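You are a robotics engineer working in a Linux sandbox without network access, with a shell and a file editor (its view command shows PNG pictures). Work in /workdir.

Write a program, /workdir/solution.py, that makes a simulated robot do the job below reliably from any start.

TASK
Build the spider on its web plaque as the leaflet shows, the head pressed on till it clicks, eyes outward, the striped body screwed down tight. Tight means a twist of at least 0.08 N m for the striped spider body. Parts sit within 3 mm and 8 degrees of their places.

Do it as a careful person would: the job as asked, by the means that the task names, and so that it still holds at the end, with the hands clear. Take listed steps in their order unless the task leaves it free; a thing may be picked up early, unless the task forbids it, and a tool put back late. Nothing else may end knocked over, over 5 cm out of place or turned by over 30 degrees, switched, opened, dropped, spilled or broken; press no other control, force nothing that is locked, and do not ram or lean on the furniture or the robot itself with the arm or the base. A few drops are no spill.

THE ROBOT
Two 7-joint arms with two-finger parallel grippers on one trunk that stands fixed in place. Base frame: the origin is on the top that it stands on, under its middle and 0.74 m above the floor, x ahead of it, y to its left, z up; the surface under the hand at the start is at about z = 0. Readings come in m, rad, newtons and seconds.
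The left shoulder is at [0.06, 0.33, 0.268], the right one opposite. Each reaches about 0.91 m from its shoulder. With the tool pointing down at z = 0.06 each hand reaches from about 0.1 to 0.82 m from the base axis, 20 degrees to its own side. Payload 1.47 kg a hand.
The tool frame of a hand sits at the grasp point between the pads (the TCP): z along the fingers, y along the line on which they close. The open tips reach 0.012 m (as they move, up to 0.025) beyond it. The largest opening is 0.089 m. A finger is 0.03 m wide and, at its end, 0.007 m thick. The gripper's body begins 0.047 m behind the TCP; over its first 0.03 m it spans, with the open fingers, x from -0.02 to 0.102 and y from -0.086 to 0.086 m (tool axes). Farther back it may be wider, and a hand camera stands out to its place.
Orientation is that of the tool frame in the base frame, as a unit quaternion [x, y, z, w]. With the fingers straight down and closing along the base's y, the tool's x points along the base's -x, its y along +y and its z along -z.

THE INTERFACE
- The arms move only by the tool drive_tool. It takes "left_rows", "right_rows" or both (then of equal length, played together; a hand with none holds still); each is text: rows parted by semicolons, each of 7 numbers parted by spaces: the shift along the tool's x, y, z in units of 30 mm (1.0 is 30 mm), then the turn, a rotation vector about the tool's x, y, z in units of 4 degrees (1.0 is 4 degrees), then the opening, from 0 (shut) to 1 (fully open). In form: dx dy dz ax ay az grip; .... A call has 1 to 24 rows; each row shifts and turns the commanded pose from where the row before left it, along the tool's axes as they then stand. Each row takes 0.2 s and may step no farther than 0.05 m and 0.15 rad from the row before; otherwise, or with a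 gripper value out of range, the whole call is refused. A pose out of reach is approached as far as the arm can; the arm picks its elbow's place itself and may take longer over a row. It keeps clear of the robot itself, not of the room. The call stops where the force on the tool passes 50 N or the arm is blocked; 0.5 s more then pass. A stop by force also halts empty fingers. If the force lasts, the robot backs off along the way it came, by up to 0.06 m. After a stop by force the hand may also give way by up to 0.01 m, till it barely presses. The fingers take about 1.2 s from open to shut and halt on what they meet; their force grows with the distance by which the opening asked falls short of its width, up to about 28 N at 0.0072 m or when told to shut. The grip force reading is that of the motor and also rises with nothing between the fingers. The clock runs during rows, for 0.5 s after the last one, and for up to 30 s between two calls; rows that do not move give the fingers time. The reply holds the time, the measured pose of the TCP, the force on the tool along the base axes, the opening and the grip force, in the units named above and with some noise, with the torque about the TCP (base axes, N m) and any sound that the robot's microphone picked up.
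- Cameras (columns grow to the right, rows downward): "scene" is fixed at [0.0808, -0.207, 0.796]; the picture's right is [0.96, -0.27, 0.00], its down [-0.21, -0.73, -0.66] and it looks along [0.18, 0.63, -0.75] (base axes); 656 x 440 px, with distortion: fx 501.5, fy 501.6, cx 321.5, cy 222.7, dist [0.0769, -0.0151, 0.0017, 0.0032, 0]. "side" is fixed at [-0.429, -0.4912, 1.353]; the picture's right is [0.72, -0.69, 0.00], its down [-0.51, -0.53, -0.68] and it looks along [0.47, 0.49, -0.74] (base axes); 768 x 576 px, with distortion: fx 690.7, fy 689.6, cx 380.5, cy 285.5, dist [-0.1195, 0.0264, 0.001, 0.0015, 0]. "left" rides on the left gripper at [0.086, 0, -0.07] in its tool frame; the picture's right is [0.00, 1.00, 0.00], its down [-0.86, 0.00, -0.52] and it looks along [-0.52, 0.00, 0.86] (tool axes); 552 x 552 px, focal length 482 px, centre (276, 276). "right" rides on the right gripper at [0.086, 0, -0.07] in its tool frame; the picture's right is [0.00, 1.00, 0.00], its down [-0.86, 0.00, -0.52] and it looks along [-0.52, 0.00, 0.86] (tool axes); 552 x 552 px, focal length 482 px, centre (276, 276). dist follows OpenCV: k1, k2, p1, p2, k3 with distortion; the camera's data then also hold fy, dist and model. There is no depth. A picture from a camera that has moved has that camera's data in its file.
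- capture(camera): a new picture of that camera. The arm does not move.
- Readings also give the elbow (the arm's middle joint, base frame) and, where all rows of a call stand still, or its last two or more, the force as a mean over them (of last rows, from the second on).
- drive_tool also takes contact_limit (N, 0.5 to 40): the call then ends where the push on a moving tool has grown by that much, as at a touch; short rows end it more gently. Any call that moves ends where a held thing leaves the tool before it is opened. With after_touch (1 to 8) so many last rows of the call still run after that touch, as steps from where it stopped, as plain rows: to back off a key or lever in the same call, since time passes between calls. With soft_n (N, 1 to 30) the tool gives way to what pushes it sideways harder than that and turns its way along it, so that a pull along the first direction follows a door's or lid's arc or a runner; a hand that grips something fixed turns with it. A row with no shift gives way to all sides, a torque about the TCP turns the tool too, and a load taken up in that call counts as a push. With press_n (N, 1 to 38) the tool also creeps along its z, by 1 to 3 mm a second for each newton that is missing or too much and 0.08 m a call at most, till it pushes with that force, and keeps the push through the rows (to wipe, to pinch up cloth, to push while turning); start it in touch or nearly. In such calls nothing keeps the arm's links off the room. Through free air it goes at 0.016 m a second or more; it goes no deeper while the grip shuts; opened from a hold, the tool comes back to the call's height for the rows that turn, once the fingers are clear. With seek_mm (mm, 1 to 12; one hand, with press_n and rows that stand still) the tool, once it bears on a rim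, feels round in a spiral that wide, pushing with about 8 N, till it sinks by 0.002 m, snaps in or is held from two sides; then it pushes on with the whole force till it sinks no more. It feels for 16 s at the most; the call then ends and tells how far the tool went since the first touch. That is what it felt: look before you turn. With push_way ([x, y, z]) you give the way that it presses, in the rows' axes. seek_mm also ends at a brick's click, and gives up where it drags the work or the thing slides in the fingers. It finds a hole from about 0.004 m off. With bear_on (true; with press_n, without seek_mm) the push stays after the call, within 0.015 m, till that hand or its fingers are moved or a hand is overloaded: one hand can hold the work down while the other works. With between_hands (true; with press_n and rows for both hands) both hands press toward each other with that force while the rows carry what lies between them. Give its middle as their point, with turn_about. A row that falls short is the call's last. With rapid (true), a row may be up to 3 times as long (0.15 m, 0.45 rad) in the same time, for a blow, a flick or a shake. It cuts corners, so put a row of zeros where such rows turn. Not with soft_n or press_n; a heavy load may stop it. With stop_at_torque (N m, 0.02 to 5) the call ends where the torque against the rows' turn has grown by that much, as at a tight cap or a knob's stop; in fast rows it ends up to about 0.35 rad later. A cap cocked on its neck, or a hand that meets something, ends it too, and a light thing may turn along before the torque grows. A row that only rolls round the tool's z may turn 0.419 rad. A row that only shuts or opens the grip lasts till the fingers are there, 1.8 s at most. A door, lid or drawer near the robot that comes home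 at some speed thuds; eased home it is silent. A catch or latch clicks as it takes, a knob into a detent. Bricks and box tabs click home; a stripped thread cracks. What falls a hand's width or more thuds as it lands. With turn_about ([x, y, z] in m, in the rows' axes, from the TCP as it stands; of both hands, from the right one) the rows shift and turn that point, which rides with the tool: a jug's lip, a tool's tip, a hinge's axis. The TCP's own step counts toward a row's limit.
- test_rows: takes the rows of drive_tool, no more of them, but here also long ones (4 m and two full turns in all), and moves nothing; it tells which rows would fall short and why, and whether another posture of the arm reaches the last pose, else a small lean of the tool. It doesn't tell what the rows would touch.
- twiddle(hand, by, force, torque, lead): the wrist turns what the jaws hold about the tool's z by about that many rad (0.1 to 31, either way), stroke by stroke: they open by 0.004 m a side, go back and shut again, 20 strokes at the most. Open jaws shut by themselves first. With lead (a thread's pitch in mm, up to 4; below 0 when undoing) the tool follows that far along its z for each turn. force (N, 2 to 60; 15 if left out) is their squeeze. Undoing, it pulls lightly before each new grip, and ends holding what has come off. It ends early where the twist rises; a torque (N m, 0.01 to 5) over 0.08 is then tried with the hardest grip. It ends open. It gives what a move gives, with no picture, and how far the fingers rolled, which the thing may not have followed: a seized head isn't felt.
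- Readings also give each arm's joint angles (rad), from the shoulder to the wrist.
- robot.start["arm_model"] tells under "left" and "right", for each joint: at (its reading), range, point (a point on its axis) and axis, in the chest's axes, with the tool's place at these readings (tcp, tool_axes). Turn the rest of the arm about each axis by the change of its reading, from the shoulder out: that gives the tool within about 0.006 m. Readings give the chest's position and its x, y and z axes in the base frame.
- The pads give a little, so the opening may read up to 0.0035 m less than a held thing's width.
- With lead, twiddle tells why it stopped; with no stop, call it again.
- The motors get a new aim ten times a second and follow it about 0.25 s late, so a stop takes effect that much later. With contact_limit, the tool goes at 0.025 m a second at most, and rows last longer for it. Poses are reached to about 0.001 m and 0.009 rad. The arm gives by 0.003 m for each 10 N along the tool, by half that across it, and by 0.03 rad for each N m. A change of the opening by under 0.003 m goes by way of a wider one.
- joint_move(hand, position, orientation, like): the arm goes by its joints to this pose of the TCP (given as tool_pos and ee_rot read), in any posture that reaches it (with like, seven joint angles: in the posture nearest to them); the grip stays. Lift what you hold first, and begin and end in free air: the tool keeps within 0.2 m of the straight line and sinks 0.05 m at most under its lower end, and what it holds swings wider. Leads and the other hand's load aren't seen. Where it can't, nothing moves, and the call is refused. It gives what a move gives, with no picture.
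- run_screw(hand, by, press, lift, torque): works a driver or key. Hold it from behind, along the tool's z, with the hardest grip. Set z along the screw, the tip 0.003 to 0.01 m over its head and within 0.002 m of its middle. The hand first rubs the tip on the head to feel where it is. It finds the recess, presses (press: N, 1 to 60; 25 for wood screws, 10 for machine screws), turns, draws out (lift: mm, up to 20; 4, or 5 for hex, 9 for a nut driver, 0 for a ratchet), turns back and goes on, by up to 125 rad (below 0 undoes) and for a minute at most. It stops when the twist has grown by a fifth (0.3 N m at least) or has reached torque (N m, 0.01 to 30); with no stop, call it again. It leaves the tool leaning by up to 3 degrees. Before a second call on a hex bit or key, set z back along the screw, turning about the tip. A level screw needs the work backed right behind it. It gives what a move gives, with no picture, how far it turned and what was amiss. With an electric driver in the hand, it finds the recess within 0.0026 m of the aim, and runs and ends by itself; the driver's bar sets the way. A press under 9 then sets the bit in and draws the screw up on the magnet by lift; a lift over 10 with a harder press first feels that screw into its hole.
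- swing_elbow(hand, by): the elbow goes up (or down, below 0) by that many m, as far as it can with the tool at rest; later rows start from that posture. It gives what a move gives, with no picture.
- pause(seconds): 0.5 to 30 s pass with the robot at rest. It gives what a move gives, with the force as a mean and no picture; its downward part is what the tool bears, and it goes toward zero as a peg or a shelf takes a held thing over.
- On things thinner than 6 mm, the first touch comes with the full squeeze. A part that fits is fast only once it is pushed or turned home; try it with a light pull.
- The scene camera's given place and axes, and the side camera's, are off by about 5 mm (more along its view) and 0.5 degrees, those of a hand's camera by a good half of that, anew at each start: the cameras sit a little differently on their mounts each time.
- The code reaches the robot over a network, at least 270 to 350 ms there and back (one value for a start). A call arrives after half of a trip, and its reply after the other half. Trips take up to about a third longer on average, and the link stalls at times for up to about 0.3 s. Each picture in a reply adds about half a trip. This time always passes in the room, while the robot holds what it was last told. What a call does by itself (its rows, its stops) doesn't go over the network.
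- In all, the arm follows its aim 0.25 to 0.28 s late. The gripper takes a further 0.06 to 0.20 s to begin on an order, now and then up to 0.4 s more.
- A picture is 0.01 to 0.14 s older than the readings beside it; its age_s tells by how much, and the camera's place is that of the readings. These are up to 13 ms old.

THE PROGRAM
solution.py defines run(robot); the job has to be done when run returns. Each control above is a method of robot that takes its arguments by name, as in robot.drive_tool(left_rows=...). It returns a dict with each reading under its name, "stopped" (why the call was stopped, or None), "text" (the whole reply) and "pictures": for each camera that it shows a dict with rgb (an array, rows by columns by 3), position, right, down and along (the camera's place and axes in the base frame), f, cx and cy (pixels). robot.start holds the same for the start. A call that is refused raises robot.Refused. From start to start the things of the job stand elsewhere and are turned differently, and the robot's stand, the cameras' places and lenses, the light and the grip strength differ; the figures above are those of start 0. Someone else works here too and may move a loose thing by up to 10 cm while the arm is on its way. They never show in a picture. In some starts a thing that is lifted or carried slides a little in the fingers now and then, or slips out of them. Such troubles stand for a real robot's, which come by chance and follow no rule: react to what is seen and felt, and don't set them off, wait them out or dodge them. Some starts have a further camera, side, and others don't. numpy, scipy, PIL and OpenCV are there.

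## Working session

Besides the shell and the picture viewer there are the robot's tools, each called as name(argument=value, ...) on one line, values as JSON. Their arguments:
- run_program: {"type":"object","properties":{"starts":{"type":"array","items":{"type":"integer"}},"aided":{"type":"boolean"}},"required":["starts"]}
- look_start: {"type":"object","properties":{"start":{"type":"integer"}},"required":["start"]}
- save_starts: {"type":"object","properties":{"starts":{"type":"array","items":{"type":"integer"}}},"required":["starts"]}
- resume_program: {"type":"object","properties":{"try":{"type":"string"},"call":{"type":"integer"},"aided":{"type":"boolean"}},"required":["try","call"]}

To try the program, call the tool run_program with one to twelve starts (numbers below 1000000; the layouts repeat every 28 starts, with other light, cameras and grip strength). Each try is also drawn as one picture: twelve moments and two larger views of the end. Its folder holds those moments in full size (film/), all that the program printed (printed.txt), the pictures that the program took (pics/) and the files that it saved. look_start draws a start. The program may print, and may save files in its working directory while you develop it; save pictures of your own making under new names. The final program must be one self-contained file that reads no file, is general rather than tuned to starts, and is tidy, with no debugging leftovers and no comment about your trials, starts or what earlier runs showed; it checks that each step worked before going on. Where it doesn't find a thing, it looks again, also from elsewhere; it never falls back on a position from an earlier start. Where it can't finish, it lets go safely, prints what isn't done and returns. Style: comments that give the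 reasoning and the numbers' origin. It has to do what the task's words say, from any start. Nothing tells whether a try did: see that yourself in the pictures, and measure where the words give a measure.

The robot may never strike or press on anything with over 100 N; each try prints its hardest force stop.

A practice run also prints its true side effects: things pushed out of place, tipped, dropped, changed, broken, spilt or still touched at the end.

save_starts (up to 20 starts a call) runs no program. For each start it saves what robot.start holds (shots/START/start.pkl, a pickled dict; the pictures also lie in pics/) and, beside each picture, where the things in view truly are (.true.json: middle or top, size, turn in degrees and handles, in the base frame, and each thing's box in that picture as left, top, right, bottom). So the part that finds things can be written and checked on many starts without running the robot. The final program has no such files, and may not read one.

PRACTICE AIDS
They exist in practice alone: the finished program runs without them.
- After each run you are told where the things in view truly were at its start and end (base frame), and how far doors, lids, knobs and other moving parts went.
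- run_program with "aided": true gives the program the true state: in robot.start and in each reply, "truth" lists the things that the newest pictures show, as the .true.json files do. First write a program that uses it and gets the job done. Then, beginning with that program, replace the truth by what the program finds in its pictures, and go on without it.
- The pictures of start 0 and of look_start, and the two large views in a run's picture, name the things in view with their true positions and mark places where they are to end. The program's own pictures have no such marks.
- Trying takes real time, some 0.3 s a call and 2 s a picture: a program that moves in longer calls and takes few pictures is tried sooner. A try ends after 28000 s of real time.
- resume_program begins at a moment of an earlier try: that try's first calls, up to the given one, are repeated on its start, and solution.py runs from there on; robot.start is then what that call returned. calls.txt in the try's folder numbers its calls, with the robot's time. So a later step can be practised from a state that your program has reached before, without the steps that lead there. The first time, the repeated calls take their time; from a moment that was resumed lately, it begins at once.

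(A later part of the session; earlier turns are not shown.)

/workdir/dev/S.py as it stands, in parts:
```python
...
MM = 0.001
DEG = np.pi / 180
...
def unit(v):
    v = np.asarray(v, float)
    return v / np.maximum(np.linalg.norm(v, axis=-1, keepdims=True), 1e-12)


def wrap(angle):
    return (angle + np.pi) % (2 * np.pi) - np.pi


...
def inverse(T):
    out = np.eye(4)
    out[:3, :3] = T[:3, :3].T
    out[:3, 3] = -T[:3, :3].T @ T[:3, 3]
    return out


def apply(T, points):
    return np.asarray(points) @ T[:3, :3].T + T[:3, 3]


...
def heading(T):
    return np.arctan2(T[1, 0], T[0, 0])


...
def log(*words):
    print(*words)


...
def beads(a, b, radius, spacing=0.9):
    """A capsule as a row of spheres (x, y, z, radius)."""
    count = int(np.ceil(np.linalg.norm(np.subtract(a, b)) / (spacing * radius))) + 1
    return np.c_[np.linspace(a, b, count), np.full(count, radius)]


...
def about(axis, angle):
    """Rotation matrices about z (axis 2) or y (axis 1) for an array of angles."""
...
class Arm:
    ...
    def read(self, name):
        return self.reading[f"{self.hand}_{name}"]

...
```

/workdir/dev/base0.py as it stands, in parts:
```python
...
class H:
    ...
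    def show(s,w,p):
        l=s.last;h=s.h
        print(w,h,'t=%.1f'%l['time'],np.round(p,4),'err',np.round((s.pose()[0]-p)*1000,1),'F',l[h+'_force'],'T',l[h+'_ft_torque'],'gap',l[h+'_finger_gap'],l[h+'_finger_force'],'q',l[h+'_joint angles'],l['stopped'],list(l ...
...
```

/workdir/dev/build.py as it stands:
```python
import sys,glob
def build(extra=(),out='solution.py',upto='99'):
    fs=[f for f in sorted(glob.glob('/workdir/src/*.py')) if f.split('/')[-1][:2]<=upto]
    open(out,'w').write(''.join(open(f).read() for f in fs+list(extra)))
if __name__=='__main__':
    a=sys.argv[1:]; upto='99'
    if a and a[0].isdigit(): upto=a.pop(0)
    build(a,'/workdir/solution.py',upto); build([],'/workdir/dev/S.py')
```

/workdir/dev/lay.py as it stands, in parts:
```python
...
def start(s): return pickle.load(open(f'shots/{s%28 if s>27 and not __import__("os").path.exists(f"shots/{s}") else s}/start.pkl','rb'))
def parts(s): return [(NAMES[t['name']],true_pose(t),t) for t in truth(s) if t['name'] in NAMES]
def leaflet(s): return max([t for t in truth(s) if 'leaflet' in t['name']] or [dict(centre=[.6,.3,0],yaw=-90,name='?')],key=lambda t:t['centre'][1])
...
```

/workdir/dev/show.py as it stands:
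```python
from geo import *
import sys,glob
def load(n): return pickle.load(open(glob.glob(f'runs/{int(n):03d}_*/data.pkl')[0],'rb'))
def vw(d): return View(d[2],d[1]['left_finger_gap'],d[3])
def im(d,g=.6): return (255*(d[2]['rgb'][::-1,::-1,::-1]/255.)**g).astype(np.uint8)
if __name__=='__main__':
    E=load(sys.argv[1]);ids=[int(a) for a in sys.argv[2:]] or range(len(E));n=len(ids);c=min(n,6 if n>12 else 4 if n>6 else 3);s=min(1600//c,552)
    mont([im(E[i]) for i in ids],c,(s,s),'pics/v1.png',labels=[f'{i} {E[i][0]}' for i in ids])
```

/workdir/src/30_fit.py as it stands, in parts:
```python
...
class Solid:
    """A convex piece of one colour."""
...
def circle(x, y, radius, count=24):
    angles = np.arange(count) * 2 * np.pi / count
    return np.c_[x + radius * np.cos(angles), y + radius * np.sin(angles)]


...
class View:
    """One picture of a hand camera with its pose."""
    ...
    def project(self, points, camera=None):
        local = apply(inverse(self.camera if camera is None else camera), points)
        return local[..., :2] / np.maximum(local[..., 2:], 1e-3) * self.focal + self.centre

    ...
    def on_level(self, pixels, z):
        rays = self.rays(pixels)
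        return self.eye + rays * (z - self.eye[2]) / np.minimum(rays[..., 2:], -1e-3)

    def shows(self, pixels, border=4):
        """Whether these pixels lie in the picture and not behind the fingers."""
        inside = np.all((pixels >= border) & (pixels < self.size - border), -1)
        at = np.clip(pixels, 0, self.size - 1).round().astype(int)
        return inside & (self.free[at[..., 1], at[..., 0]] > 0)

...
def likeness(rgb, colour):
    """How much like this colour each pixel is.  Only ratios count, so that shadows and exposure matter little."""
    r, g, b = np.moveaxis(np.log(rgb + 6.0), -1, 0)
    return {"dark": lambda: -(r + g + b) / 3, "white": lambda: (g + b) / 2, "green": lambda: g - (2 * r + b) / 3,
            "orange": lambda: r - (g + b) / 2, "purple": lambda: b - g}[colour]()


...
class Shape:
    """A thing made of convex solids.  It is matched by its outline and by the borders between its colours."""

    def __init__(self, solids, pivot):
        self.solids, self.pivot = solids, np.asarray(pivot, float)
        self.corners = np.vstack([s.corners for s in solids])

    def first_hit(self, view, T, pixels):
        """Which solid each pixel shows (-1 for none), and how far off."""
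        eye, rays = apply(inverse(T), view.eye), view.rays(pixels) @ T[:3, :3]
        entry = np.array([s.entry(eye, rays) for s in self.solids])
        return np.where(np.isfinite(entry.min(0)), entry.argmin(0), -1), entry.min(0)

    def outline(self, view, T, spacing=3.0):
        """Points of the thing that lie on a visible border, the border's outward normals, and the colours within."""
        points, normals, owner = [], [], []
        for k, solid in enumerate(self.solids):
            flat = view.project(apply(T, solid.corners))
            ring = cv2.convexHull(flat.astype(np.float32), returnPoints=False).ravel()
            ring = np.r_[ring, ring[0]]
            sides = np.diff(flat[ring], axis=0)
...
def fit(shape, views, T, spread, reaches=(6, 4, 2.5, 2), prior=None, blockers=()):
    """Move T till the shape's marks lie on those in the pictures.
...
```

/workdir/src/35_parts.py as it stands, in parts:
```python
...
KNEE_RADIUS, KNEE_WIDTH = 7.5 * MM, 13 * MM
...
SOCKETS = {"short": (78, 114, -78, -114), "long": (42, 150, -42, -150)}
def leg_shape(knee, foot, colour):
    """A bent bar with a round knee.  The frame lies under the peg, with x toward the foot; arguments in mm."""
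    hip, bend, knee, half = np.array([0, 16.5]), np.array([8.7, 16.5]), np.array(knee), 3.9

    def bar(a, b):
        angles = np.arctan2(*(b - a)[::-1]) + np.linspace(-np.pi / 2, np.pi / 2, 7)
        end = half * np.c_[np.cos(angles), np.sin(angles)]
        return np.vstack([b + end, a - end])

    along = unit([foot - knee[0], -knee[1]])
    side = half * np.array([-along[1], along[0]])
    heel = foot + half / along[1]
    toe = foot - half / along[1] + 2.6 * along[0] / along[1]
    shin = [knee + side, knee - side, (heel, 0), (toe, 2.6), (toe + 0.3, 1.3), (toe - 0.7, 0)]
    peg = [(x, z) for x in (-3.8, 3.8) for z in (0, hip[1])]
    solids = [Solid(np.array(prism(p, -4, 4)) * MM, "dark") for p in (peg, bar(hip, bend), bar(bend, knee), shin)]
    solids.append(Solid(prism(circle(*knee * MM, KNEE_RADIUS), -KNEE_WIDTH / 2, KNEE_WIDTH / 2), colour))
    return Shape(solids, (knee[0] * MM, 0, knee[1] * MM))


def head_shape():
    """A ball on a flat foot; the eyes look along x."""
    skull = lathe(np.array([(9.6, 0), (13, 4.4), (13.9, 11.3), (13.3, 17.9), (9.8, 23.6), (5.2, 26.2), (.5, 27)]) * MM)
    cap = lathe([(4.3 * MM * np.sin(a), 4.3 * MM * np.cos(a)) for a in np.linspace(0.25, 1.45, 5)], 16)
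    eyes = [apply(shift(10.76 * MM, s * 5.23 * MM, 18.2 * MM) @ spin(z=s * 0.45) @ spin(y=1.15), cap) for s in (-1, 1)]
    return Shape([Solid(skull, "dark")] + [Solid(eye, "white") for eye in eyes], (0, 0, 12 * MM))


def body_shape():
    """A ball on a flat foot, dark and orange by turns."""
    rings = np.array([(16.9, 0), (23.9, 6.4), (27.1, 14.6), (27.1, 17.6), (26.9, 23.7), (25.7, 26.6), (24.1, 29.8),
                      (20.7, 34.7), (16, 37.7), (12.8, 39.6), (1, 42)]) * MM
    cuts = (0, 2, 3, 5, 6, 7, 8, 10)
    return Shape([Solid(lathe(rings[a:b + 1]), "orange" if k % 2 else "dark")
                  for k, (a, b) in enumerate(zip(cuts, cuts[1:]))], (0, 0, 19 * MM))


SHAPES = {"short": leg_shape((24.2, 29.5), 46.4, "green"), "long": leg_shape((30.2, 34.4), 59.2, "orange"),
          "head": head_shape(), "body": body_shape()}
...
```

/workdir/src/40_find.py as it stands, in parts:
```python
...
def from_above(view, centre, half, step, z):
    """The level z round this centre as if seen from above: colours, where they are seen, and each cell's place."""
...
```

```bash
cd /workdir
python3 - <<'E'
p='/workdir/src/35_parts.py';s=open(p).read()
s=s.replace("np.array([0, 16.5]), np.array([8.7, 16.5])","np.array([0, 16.8]), np.array([8.7, 16.8])").replace("(24.2, 29.5), 46.4","(24.1, 29.9), 46.6").replace("(30.2, 34.4), 59.2","(30.1, 34.8), 59.4")
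s=s.replace("""[(16.9, 0), (23.9, 6.4), (27.1, 14.6), (27.1, 17.6), (26.9, 23.7), (25.7, 26.6), (24.1, 29.8),
                      (20.7, 34.7), (16, 37.7), (12.8, 39.6), (1, 42)]""","""[(16.9, 0), (23.9, 7.1), (27.1, 15.4), (27.1, 18.4), (26.9, 24.5), (25.7, 27.4), (24.1, 30.6),
                      (20.7, 35.5), (16, 38.5), (12.8, 40.2), (1, 42)]""")
s=s.replace("""    return Shape(solids, (knee[0] * MM, 0, knee[1] * MM))""","""    joints = [np.array([x, 0, z]) * MM for x, z in ((0, 3), hip, bend, knee, (foot - 2, 3))]
    spheres = [beads(a, b, 5.3 * MM) for a, b in zip(joints, joints[1:])]
    spheres += [[(knee[0] * MM, y, knee[1] * MM, 8.2 * MM)] for y in (-2.5 * MM, 2.5 * MM)]
    return Shape(solids, joints[3], np.vstack(spheres))""")
s=s.replace("""    return Shape([Solid(skull, "dark")] + [Solid(eye, "white") for eye in eyes], (0, 0, 12 * MM))""","""    return Shape([Solid(skull, "dark")] + [Solid(eye, "white") for eye in eyes], (0, 0, 12.5 * MM),
                 np.array([(0, 0, 13.2, 14.8), (10.8, 5.2, 18.2, 5.5), (10.8, -5.2, 18.2, 5.5)]) * MM)""")
s=s.replace("""enumerate(zip(cuts, cuts[1:]))], (0, 0, 19 * MM))""","""enumerate(zip(cuts, cuts[1:]))], (0, 0, 20 * MM),
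                 np.c_[circle(0, 0, 7, 8), np.full((8, 2), (20.5, 21))] * MM)""")
open(p,'w').write(s)
p='/workdir/src/30_fit.py';s=open(p).read()
s=s.replace('''    """A thing made of convex solids.  It is matched by its outline and by the borders between its colours."""

    def __init__(self, solids, pivot):
        self.solids, self.pivot = solids, np.asarray(pivot, float)
        self.corners = np.vstack([s.corners for s in solids])
''','''    """A thing made of convex solids.  It is matched by its outline and by the borders between its colours.

    The pivot is where it is held.  The spheres stand for it where clearances are worked out.
    """

    def __init__(self, solids, pivot, spheres=None):
        self.solids, self.pivot, self.spheres = solids, np.asarray(pivot, float), spheres
        self.corners = np.vstack([s.corners for s in solids])

    def spheres_at(self, T):
        return np.c_[apply(T, self.spheres[:, :3]), self.spheres[:, 3]]
''')
open(p,'w').write(s)
E
cat >> src/40_find.py <<'E'


def scale_at(view, point):
    """Pixels to the metre at this point."""
    return view.focal / max(apply(inverse(view.camera), point)[2], 0.05)


def knee_spots(view, colour):
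    """Middles of the patches of this knee's colour.  The wood is the measure: it fills most of any picture."""
    like = likeness(view.rgb, colour)
    wood = (likeness(view.rgb, "orange") > 0.2) & (view.free > 0)
    mask = (like > np.median(like[wood] if wood.any() else like) + {"orange": 0.33, "green": 0.22}[colour]) & (view.free > 0)
    count, _, stats, middles = cv2.connectedComponentsWithStats(cv2.morphologyEx(mask.astype(np.uint8), cv2.MORPH_OPEN, np.ones((3, 3))))
    spots = []
    for (_, _, width, height, area), middle in zip(stats[1:], middles[1:]):
        size = 2 * KNEE_RADIUS * scale_at(view, view.on_level(middle, 0.03))
        if area > 0.2 * size ** 2 and max(width, height) < 2.2 * size:
            spots.append(middle)
    return spots


def ball_spots(view, radius, height):
    """Places where something round of this size is darker than all that surrounds it, the best first."""
    rgb, seen, places = from_above(view, view.on_level(view.centre, height), 0.32, 2 * MM, height)
    bright = cv2.GaussianBlur(np.log(rgb[..., 1] + 6), (0, 0), 1.0)
    cells = radius / (2 * MM)

    def ring(r):
        return np.array([np.roll(bright, (j, i), (0, 1)) for i, j in np.round(circle(0, 0, r, 12)).astype(int)])

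    within = np.sort(np.vstack([ring(0.35 * cells), ring(0.7 * cells)]), 0)[14]
    score = (np.sort(ring(1.3 * cells + 2), 0)[2] - within) * ndimage.minimum_filter(seen, int(cells))
    score = cv2.GaussianBlur(score, (0, 0), 0.25 * cells)
    peaks = np.argwhere((score == ndimage.maximum_filter(score, int(2 * cells))) & (score > 0.12))
    return [places[j, i] for j, i in sorted(peaks, key=lambda p: -score[tuple(p)])[:4]]


def limb_map(view, near):
    """How much each pixel looks like a leg's bar: narrow, and darker and greyer than what lies beside it."""
    r, _, b = np.moveaxis(np.log(view.rgb + 6), -1, 0)
    width = int(16 * MM * scale_at(view, near)) | 1
    dents = cv2.morphologyEx(np.maximum(r, b) + 0.7 * np.abs(r - b), cv2.MORPH_BLACKHAT, np.ones((width, width)))
    return cv2.GaussianBlur(np.minimum(dents, 0.7), (0, 0), width / 10)


def likely_turns(kind, views, centre, turns, count):
    """The best few of these rotation matrices for a part whose pivot is at this centre, unlike each other."""
    shape, score = SHAPES[kind], np.zeros(len(turns))
    marks = shape.spheres[1:, :3] if kind == "head" else shape.spheres[:-2, :3]
    marks = marks[np.linalg.norm(marks - shape.pivot, axis=1) > 10 * MM] - shape.pivot
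    for view in views:
        if kind == "head":                # the eyes: bright but greyer than the wood
            look = likeness(view.rgb, "white") - likeness(view.rgb, "orange")
            points = centre + 1.15 * marks @ turns.transpose(0, 2, 1)
            facing = np.sum(unit(points - centre) * unit(view.eye - centre), -1) > -0.35
        else:
            look, points, facing = limb_map(view, centre), centre + marks @ turns.transpose(0, 2, 1), True
        pixels = view.project(points)
        values = ndimage.map_coordinates(look, [pixels[..., 1], pixels[..., 0]], order=1, mode="nearest")
        usable = view.shows(pixels) & facing
        score += np.where(usable, values, values[usable].mean() if usable.any() else 0).mean(1)
    chosen = []
    for i in np.argsort(-score):
        if all(np.trace(turns[i].T @ turns[j]) < 1 + 2 * np.cos(25 * DEG) for j in chosen):
            chosen.append(i)
        if len(chosen) == count:
            break
    return turns[chosen]


def placed_at(kind, centre, R):
    T = np.eye(4)
    T[:3, :3], T[:3, 3] = R, centre - R @ SHAPES[kind].pivot
    return T


# How far a standing part may be from a first guess.  A leg may have one end or both on a holder's 4 mm plate.
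STANDING = {"short": [.005, .005, .003, .01, .06, .15], "long": [.005, .005, .003, .01, .06, .15],
            "head": [.005, .005, .003, .01, .01, .2], "body": [.008, .008, .003, .01, .01, .001]}


def fit_standing(kind, views, centre, blockers=()):
    """Poses of a part that stands with its pivot near this centre, each with its share of outline; the best first."""
    turns = about(2, np.arange(0, 360, 4) * DEG)
    if kind == "body":
        guesses = turns[:1]
    elif kind == "head":
        guesses = likely_turns(kind, views, centre, turns, 2)
    else:                                 # from above, a leg looks much the same either way round
        best = likely_turns(kind, views, centre, turns, 1)[0]
        guesses = [best, best @ turns[45]]
    first = float(np.clip(4 * MM * scale_at(views[-1], centre), 5, 12))
    found = [fit(SHAPES[kind], views, placed_at(kind, centre, R), STANDING[kind], (first, first * 0.6, 3, 2), blockers=blockers)
             for R in guesses]
    return sorted(found, key=lambda f: -f[1])


def spots_of(kind, view):
    """Where parts of this kind may stand in this view, as places of their pivots."""
    height = SHAPES[kind].pivot[2]
    if kind in SOCKETS:
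        return [view.on_level(spot, height) for spot in knee_spots(view, SHAPES[kind].solids[-1].colour)]
    return ball_spots(view, {"head": 14 * MM, "body": 27 * MM}[kind], height)
E
python3 dev/build.py; cat > dev/t4.py <<'E'
from lay import *
import time
t0=time.time();pos=[];neg=[];miss=[]
for s in range(28):
    v=View(start(s)['pictures']['left'],.089);P=parts(s)
    for k in SHAPES:
        tr=[(apply(T,SHAPES[k].pivot),T) for kk,T,_ in P if kk==k];hit=set()
        for c in spots_of(k,v):
            f=fit_standing(k,[v],c);T,q=f[0];d=[np.linalg.norm((apply(T,SHAPES[k].pivot)-a)[:2]) for a,_ in tr]
            if d and min(d)<.015:
                i=int(np.argmin(d));hit.add(i);pos.append((k,s,round(q,2),round(f[-1][1],2),round(min(d)*1000),round(wrap(heading(T)-heading(tr[i][1]))/DEG) if k!='body' else 0))
            else: neg.append((round(q,2),k,s,c[:2].round(2).tolist()))
        miss+=[(k,s,v.project(a).round().tolist()) for i,(a,_) in enumerate(tr) if i not in hit and v.shows(v.project(a),15)]
print(time.time()-t0,len(pos),len(neg));print('miss',miss);print('neg',sorted(neg)[::-1][:25]);print('neg on table',[n for n in sorted(neg)[::-1] if n[3][0]<.5][:12])
for k in SHAPES: print(k,np.percentile([p[2] for p in pos if p[0]==k],[0,10,50,100]),'bad',[p[1:] for p in pos if p[0]==k and (p[2]<.55 or abs(p[5])>8)])
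E
python3 dev/t4.py | sed -e "s/'//g"
```

```text
73.54451704025269 97 412
miss [(head, 0, [369.0, 205.0]), (head, 19, [79.0, 222.0]), (body, 19, [215.0, 449.0]), (head, 20, [396.0, 222.0])]
neg [(0.71, head, 9, [0.67, 0.39]), (0.71, head, 5, [0.7, 0.34]), (0.69, head, 10, [0.7, 0.31]), (0.69, head, 1, [0.62, 0.44]), (0.66, head, 7, [0.69, 0.4]), (0.66, head, 5, [0.63, 0.39]), (0.64, head, 6, [0.68, 0.44]), (0.61, head, 3, [0.66, 0.42]), (0.61, head, 2, [0.69, 0.49]), (0.61, head, 1, [0.7, 0.39]), (0.6, head, 14, [0.62, 0.42]), (0.59, short, 17, [0.53, 0.5]), (0.59, head, 21, [0.68, 0.29]), (0.56, short, 1, [0.64, 0.31]), (0.56, head, 25, [0.68, 0.55]), (0.56, head, 24, [0.67, 0.42]), (0.56, head, 22, [0.68, 0.36]), (0.56, head, 11, [0.64, 0.57]), (0.56, head, 4, [0.62, 0.45]), (0.55, short, 20, [0.65, 0.27]), (0.55, long, 3, [0.58, 0.37]), (0.55, head, 24, [0.6, 0.47]), (0.55, head, 3, [0.6, 0.47]), (0.54, short, 11, [0.65, 0.45]), (0.54, long, 18, [0.58, 0.21])]
neg on table [(0.36, head, 8, [0.05, 0.64]), (0.35, head, 9, [0.48, 0.4]), (0.34, head, 12, [0.43, 0.45]), (0.32, head, 20, [0.43, 0.41]), (0.32, head, 16, [0.39, 0.43]), (0.32, head, 13, [0.19, 0.47]), (0.31, head, 22, [0.45, 0.21]), (0.31, head, 17, [0.35, 0.74]), (0.31, head, 13, [0.23, 0.58]), (0.31, head, 5, [0.47, 0.41]), (0.3, head, 27, [0.45, 0.66]), (0.3, head, 14, [0.45, 0.28])]
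short [0.55  0.707 0.84  0.95 ] bad []
long [0.33 0.64 0.84 0.98] bad [(5, 0.78, 0.74, 3, -180), (8, 0.44, 0.29, 4, -6), (12, 0.74, 0.71, 4, -179), (12, 0.51, 0.42, 4, 175), (27, 0.35, 0.23, 4, 168), (27, 0.33, 0.19, 9, -18)]
head [0.25  0.336 0.62  0.98 ] bad [(8, 0.25, 0.23, 15, 142), (12, 0.7, 0.69, 5, -60), (13, 0.53, 0.5, 6, -5), (15, 0.4, 0.35, 6, 77), (17, 0.53, 0.44, 5, -19), (18, 0.71, 0.61, 3, -18), (22, 0.54, 0.44, 7, 20), (23, 0.35, 0.26, 13, -109), (24, 0.33, 0.22, 5, 54)]Traceback (most recent call last):
  File "/workdir/dev/t4.py", line 15, in <module>
    for k in SHAPES: print(k,np.percentile([p[2] for p in pos if p[0]==k],[0,10,50,100]),'bad',[p[1:] for p in pos if p[0]==k and (p[2]<.55 or abs(p[5])>8)])
                             ~~~~~~~~~~~~~^^^^^^^^^^^^^^^^^^^^^^^^^^^^^^^^^^^^^^^^^^^^^^
    return _quantile_unchecked(
        a, q, axis, out, overwrite_input, method, keepdims, weights)
    return _ureduce(a,
                    func=_quantile_ureduce_func,
    ...<5 lines>...
                    overwrite_input=overwrite_input,
                    method=method)
    r = func(a, **kwargs)
    result = _quantile(arr,
                       quantiles=q,
    ...<2 lines>...
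                       out=out,
                       weights=wgt)
    slices_having_nans = np.isnan(arr[-1, ...])
                                  ~~~^^^^^^^^^
IndexError: index -1 is out of bounds for axis 0 with size 0
```

```bash
cd /workdir && ls -la && wc -l src/*.py dev/*.py && cat src/00_head.py src/10_kin.py
```

```text
total 96
drwxr-xr-x  8 agent agent  4096 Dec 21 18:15 .
drwxr-xr-x 22 root  root   4096 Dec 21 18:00 ..
drwxr-xr-x  2 agent agent  4096 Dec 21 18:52 dev
-rw-r--r--  1 agent agent   587 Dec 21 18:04 mont.py
drwxr-xr-x  2 agent agent  4096 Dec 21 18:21 pics
drwxr-xr-x 13 agent agent  4096 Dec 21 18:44 runs
drwxr-xr-x 30 agent agent  4096 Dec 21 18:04 shots
-rw-r--r--  1 agent agent 51069 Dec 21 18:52 solution.py
drwxr-xr-x  2 agent agent  4096 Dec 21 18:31 src
drwxr-xr-x  3 agent agent  4096 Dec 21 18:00 start0
-rw-r--r--  1 agent agent   805 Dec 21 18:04 truths.py
    84 src/00_head.py
   196 src/10_kin.py
   227 src/20_arm.py
   213 src/30_fit.py
   128 src/35_parts.py
   161 src/40_find.py
  1009 dev/S.py
    41 dev/base0.py
     8 dev/build.py
     8 dev/e1.py
    58 dev/e_common.py
    29 dev/e_geo.py
    20 dev/feas.py
    59 dev/geo.py
    23 dev/geo1.py
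    44 dev/geo2.py
    10 dev/geo3.py
    30 dev/geo4.py
    20 dev/geo5.py
    21 dev/geo6.py
    46 dev/kin0.py
    15 dev/lay.py
     8 dev/ov.py
    16 dev/ov2.py
     8 dev/show.py
    10 dev/t1.py
    16 dev/t2.py
     5 dev/t3.py
    15 dev/t4.py
     7 dev/v1.py
  2535 total
"""Build the toy spider on its web plaque.

All lengths are in metres and all angles in radians unless a name says otherwise.  A pose is a 4 x 4 matrix.
"""
import cv2
import numpy as np
from scipy import ndimage
from scipy.optimize import least_squares
from scipy.spatial import ConvexHull
from scipy.spatial.transform import Rotation

MM = 0.001
DEG = np.pi / 180


class Trouble(Exception):
    """A step did not work and could not be put right."""


def unit(v):
    v = np.asarray(v, float)
    return v / np.maximum(np.linalg.norm(v, axis=-1, keepdims=True), 1e-12)


def wrap(angle):
    return (angle + np.pi) % (2 * np.pi) - np.pi


def pose(position=(0, 0, 0), turn=(0, 0, 0)):
    """The pose with this position and this rotation vector."""
    T = np.eye(4)
    T[:3, :3] = Rotation.from_rotvec(turn).as_matrix()
    T[:3, 3] = position
    return T


def shift(x=0.0, y=0.0, z=0.0):
    return pose((x, y, z))


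def spin(x=0.0, y=0.0, z=0.0):
    return pose(turn=(x, y, z))


def inverse(T):
    out = np.eye(4)
    out[:3, :3] = T[:3, :3].T
    out[:3, 3] = -T[:3, :3].T @ T[:3, 3]
    return out


def apply(T, points):
    return np.asarray(points) @ T[:3, :3].T + T[:3, 3]


def turn_of(T):
    return Rotation.from_matrix(T[:3, :3]).as_rotvec()


def gap_between(A, B):
    """Distance and angle between two poses."""
    D = inverse(A) @ B
    return np.linalg.norm(D[:3, 3]), np.linalg.norm(turn_of(D))


def heading(T):
    return np.arctan2(T[1, 0], T[0, 0])


def lean(T):
    """Angle between a pose's z axis and the vertical."""
    return np.arccos(np.clip(T[2, 2], -1, 1))


def upright(x, y, z, yaw):
    return pose((x, y, z), (0, 0, yaw))


# Fingers straight down, the camera on the -x side and looking toward +x.
DOWN = spin(y=np.pi)


def log(*words):
    print(*words)


# ---------------------------------------------------------------------------------------------------------------
# The arms: kinematics, shape and clearance
# ---------------------------------------------------------------------------------------------------------------

# robot.start["arm_model"] turned back to zero readings, from the shoulder: the arm then points straight up, and its
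# joints turn about z and y by turns.  The left arm is the right one's mirror image, so its z joints count backward.
JOINT_POINTS = np.array([[0, 0, 0], [0, 0, 0], [0, 0, .293], [.0525, 0, .293],
                         [-.025, 0, .6355], [-.025, 0, .6355], [-.101, 0, .7325]])
TOOL_AT_ZERO = pose((-.101, 0, .8824), (0, 0, np.pi))
JOINT_LOW = np.array([-3.054, -2.024, -3.054, -0.052, -3.054, -1.658, -3.054])
JOINT_HIGH = np.array([3.054, 2.059, 3.054, 3.159, 3.054, 3.106, 3.054])
SHOULDER = {"left": np.array([.06, .33, .268]), "right": np.array([.06, -.33, .268])}
SIDE = {"left": 1.0, "right": -1.0}

# The left arm's links at zero readings as capsules (link, end, end, radius), matched to its outline in the fixed
# cameras' pictures to about 10 mm.
LINK_CAPSULES = [
    (0, (0, 0, -.25), (0, 0, -.11), .048), (1, (0, 0, -.07), (0, 0, 0), .048), (1, (0, -.04, 0), (0, -.04, 0), .048),
    (2, (0, -.08, 0), (0, -.08, .10), .047), (2, (0, -.04, .115), (0, 0, .13), .047),
    (2, (0, 0, .17), (0, 0, .17), .046), (3, (.01, 0, .215), (.0525, -.01, .293), .047),
    (3, (.0525, .04, .293), (.0525, .04, .293), .046), (4, (.0525, .08, .293), (-.02, .075, .39), .044),
    (4, (-.025, .035, .395), (-.025, 0, .40), .044), (4, (-.025, 0, .44), (-.025, 0, .475), .042),
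    (5, (-.025, 0, .505), (-.025, 0, .505), .041), (5, (-.025, .04, .54), (-.025, .065, .575), .028),
    (5, (-.025, .065, .605), (-.025, .063, .6355), .033), (6, (-.025, .035, .6355), (-.025, 0, .6355), .04),
    (6, (-.063, 0, .648), (-.063, 0, .648), .042), (6, (-.101, 0, .625), (-.101, 0, .715), .04)]
# The mast between the arms and its foot, in the base frame, from the same pictures.
MAST_CAPSULES = [((0, 0, .02), (0, 0, .05), .052), ((-.07, 0, .095), (.055, 0, .095), .035),
                 ((0, 0, .1), (-.16, 0, .72), .024), ((-.16, -.04, .8), (-.16, .04, .8), .08)]
# The leaflet is an A3 sheet that leans back on a stand: 0.265 high, so its top is 0.134 behind its foot.
LEAFLET_HEIGHT, LEAFLET_SLOPE, LEAFLET_DEPTH = 0.265, 0.134 / 0.265, 0.20


def beads(a, b, radius, spacing=0.9):
    """A capsule as a row of spheres (x, y, z, radius)."""
    count = int(np.ceil(np.linalg.norm(np.subtract(a, b)) / (spacing * radius))) + 1
    return np.c_[np.linspace(a, b, count), np.full(count, radius)]


def fingertip(gap):
    """How far the tips reach beyond the TCP: 25 mm when nearly shut, 12 mm when open, on the links' arc."""
    return np.interp(gap, [0, .027, .045, .06, .075, .089], [.025, .025, .0238, .0215, .0178, .012])


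def hand_spheres(gap):
    """The gripper at this opening as spheres in the tool frame, measured with the other hand's camera."""
    tip = fingertip(gap)
    knuckle_y = np.interp(gap, [0, .027, .089], [.042, .055, .077])
    knuckle_z = np.interp(gap, [0, .027, .089], [-.04, -.046, -.067])
    out = [beads((0, 0, -.17), (0, 0, -.15), .04), beads((.089, 0, -.08), (.089, 0, -.08), .021),
           beads((.066, 0, -.098), (.04, 0, -.115), .012, 2), beads((-.042, 0, -.092), (-.042, 0, -.106), .023)]
    for s in (-1, 1):
        out += [beads((0, s * .016, -.13), (0, s * .016, -.13), .036), beads((0, s * .022, -.1), (0, s * .022, -.1), .033),
                beads((0, s * .028, -.068), (0, s * .028, -.068), .028),
                beads((0, s * knuckle_y, knuckle_z), (0, s * knuckle_y, knuckle_z), .012),
                beads((0, s * (gap / 2 + .008), tip - .044), (0, s * (gap / 2 + .008), tip - .044), .014)]
        for x in (-.0105, 0, .0105):
            out += [beads((x, s * (gap / 2 + .003), tip - .0045), (x, s * (gap / 2 + .003), tip - .0045), .0048),
                    beads((x * .8, s * (gap / 2 + .006), tip - .015), (x * .8, s * (gap / 2 + .006), tip - .028), .007, 2)]
    return np.vstack(out)


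def about(axis, angle):
    """Rotation matrices about z (axis 2) or y (axis 1) for an array of angles."""
    i, j = (0, 1) if axis == 2 else (2, 0)
    R = np.zeros(angle.shape + (3, 3))
    R[..., axis, axis] = 1
    R[..., i, i] = R[..., j, j] = np.cos(angle)
    R[..., j, i] = np.sin(angle)
    R[..., i, j] = -R[..., j, i]
    return R


class Chain:
    """Kinematics of one arm, for many postures at once."""

    def __init__(self, hand):
        self.shoulder = SHOULDER[hand]
        self.signs = np.array([-SIDE[hand], 1] * 3 + [-SIDE[hand]])
        rows = [np.c_[beads(a, b, r), np.full(len(beads(a, b, r)), k)] for k, a, b, r in LINK_CAPSULES]
        self.links = np.vstack(rows) * [1, SIDE[hand], 1, 1, 1]

    def frames(self, q):
        """Rotation and shift of links 0 to 7 away from their places at zero readings."""
        q = np.atleast_2d(q) * self.signs
        R, t = [np.tile(np.eye(3), (len(q), 1, 1))], [np.tile(self.shoulder, (len(q), 1))]
        for i, point in enumerate(JOINT_POINTS):
            R.append(R[-1] @ about(1 if i % 2 else 2, q[:, i]))
            t.append(t[-1] + (R[-2] - R[-1]) @ point)
        return np.stack(R, 1), np.stack(t, 1)

    def tool(self, q):
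        R, t = self.frames(q)
        T = np.eye(4)
        T[:3, :3], T[:3, 3] = R[0, 7], t[0, 7]
        return T @ TOOL_AT_ZERO

    def spheres(self, q, in_hand):
        """Centres, radii and link numbers of the arm's spheres and of those given in the tool frame."""
        R, t = self.frames(q)
        table = np.vstack([self.links, np.c_[apply(TOOL_AT_ZERO, in_hand[:, :3]), in_hand[:, 3], np.full(len(in_hand), 7)]])
        link = table[:, 4].astype(int)
        centres = [table[link == k, :3] @ R[:, k].transpose(0, 2, 1) + t[:, k, None] for k in range(8)]
        return np.concatenate(centres, 1), table[:, 3], link

    def postures(self, T, rolls=None):
        """All postures that reach T, for a list of angles of joint 7.

        Joint 7 fixes the wrist's centre and joint 6's axis.  The wrist's distance from the shoulder gives the elbow's
        bend.  The forearm lies on a cone round that line and is square to joint 6's axis: two ways at most.  The
        shoulder has two ways to hold each of them.
        """
        rolls = np.arange(-3.0, 3.01, 0.04) if rolls is None else np.atleast_1d(rolls)
        R7 = T[:3, :3] @ TOOL_AT_ZERO[:3, :3].T
        R6 = R7 @ about(2, -rolls * self.signs[6])
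        flange = T[:3, 3] + R7 @ (JOINT_POINTS[6] - TOOL_AT_ZERO[:3, 3])
        wrist = flange + R6 @ (JOINT_POINTS[5] - JOINT_POINTS[6]) - self.shoulder
        upper, fore = JOINT_POINTS[3], JOINT_POINTS[4] - JOINT_POINTS[3]
        a, b = np.linalg.norm(upper), np.linalg.norm(fore)
        bend = (np.sum(wrist ** 2, 1) - a * a - b * b) / (2 * a * b)
        q4 = np.arccos(np.clip(bend, -1, 1)) + np.arctan2(upper[0], upper[2]) - np.arctan2(fore[0], fore[2])
        R34 = about(1, q4)
        line = unit(np.einsum("nji,j->ni", R34, upper) + fore)          # shoulder to wrist, in link 4's axes
        u, axis6 = unit(wrist), R6[:, :, 1]
        along = np.sum(axis6 * u, 1)
        e1 = unit(axis6 - along[:, None] * u)
        e2 = np.cross(u, e1)
        c = -line[:, 2] * along / np.maximum(np.abs(line[:, 0]) * np.sqrt(np.maximum(1 - along ** 2, 0)), 1e-9)
        valid = (np.abs(bend) <= 1) & (np.abs(c) <= 1)
        out = []
        for way in (-1, 1):
            side = c[:, None] * e1 + way * np.sqrt(np.maximum(1 - c * c, 0))[:, None] * e2
            z4 = line[:, 2:] * u + np.abs(line[:, :1]) * side
            x4 = unit((u - line[:, 2:] * z4) * np.sign(line[:, :1]))
            R4 = np.stack([x4, np.cross(z4, x4), z4], 2)
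            W, S = R4.transpose(0, 2, 1) @ R6, R4 @ R34.transpose(0, 2, 1)
            q5, q6 = np.arctan2(-W[:, 0, 1], W[:, 1, 1]), np.arctan2(-W[:, 2, 0], W[:, 2, 2])
            for s in (-1, 1):
                q = np.c_[np.arctan2(s * S[:, 1, 2], s * S[:, 0, 2]), s * np.arccos(np.clip(S[:, 2, 2], -1, 1)),
                          np.arctan2(s * S[:, 2, 1], -s * S[:, 2, 0]), q4, q5, q6, rolls * self.signs[6]]
                out.append((q * self.signs)[valid])
        q = np.vstack(out)
        return q[joint_room(q) > 0]

    def follow(self, q, T, steps=4):
        """The postures on the way from q to the pose T by least joint motion, as the robot's own rows go."""
        q, way = np.array(q, float), []
        start = self.tool(q)
        D = inverse(start) @ T
        for k in range(1, steps + 1):
            aim = start @ pose(D[:3, 3] * k / steps, turn_of(D) * k / steps)
            for _ in range(3):
                R, t = self.frames(q)
                now = self.tool(q)
                axes = np.array([R[0, i][:, 1 if i % 2 else 2] for i in range(7)]) * self.signs[:, None]
                points = np.einsum("nij,nj->ni", R[0, :7], JOINT_POINTS) + t[0, :7]
                J = np.c_[np.cross(axes, now[:3, 3] - points), 0.3 * axes].T
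                error = np.r_[aim[:3, 3] - now[:3, 3], 0.3 * turn_of(aim @ inverse(now))]
                q = q + J.T @ np.linalg.solve(J @ J.T + 1e-5 * np.eye(6), error)
            way.append(q)
        return np.array(way) if gap_between(self.tool(q), T)[0] < MM else None


def joint_room(q):
    """How far each posture's tightest joint is from its end."""
    q = np.atleast_2d(q)
    return np.minimum(q - JOINT_LOW, JOINT_HIGH - q).min(1)


def nearest(centres, radii, others, other_radii):
    """Least distance between two sets of spheres, for each posture."""
    square = (np.sum(centres ** 2, -1)[..., None] + np.sum(others ** 2, -1)[..., None, :]
              - 2 * centres @ np.swapaxes(others, -1, -2))
    return (np.sqrt(np.maximum(square, 0)) - radii[:, None] - np.asarray(other_radii)).min((1, 2))


class Room:
    """What an arm has to keep clear of.  The numbers start out cautious and are replaced by what is seen."""

    def __init__(self):
        self.wall = np.inf            # y of the wall at the table's left end
        self.front = 0.70             # x of the wall behind the leaflets
        self.leaflets = []            # (x of the foot, least y, greatest y)
        self.things = np.zeros((0, 4))
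        self.mast = np.vstack([beads(a, b, r) for a, b, r in MAST_CAPSULES])

    def distance(self, centres, radii, floor=0.0):
        """Least distance of the spheres from the walls, the leaflets and a level floor, for each posture."""
        x, y, z = centres[..., 0], centres[..., 1], centres[..., 2]
        d = np.minimum(np.minimum(self.wall - y, self.front - x), z - floor)
        for foot, low, high in self.leaflets:
            ahead = np.maximum((foot + LEAFLET_SLOPE * z - x) / np.hypot(1, LEAFLET_SLOPE), z - LEAFLET_HEIGHT)
            beside = np.maximum(low - y, y - high)
            d = np.minimum(d, np.where((ahead > 0) & (beside > 0), np.hypot(ahead, beside), np.maximum(ahead, beside)))
        return (d - radii).min(-1)
```

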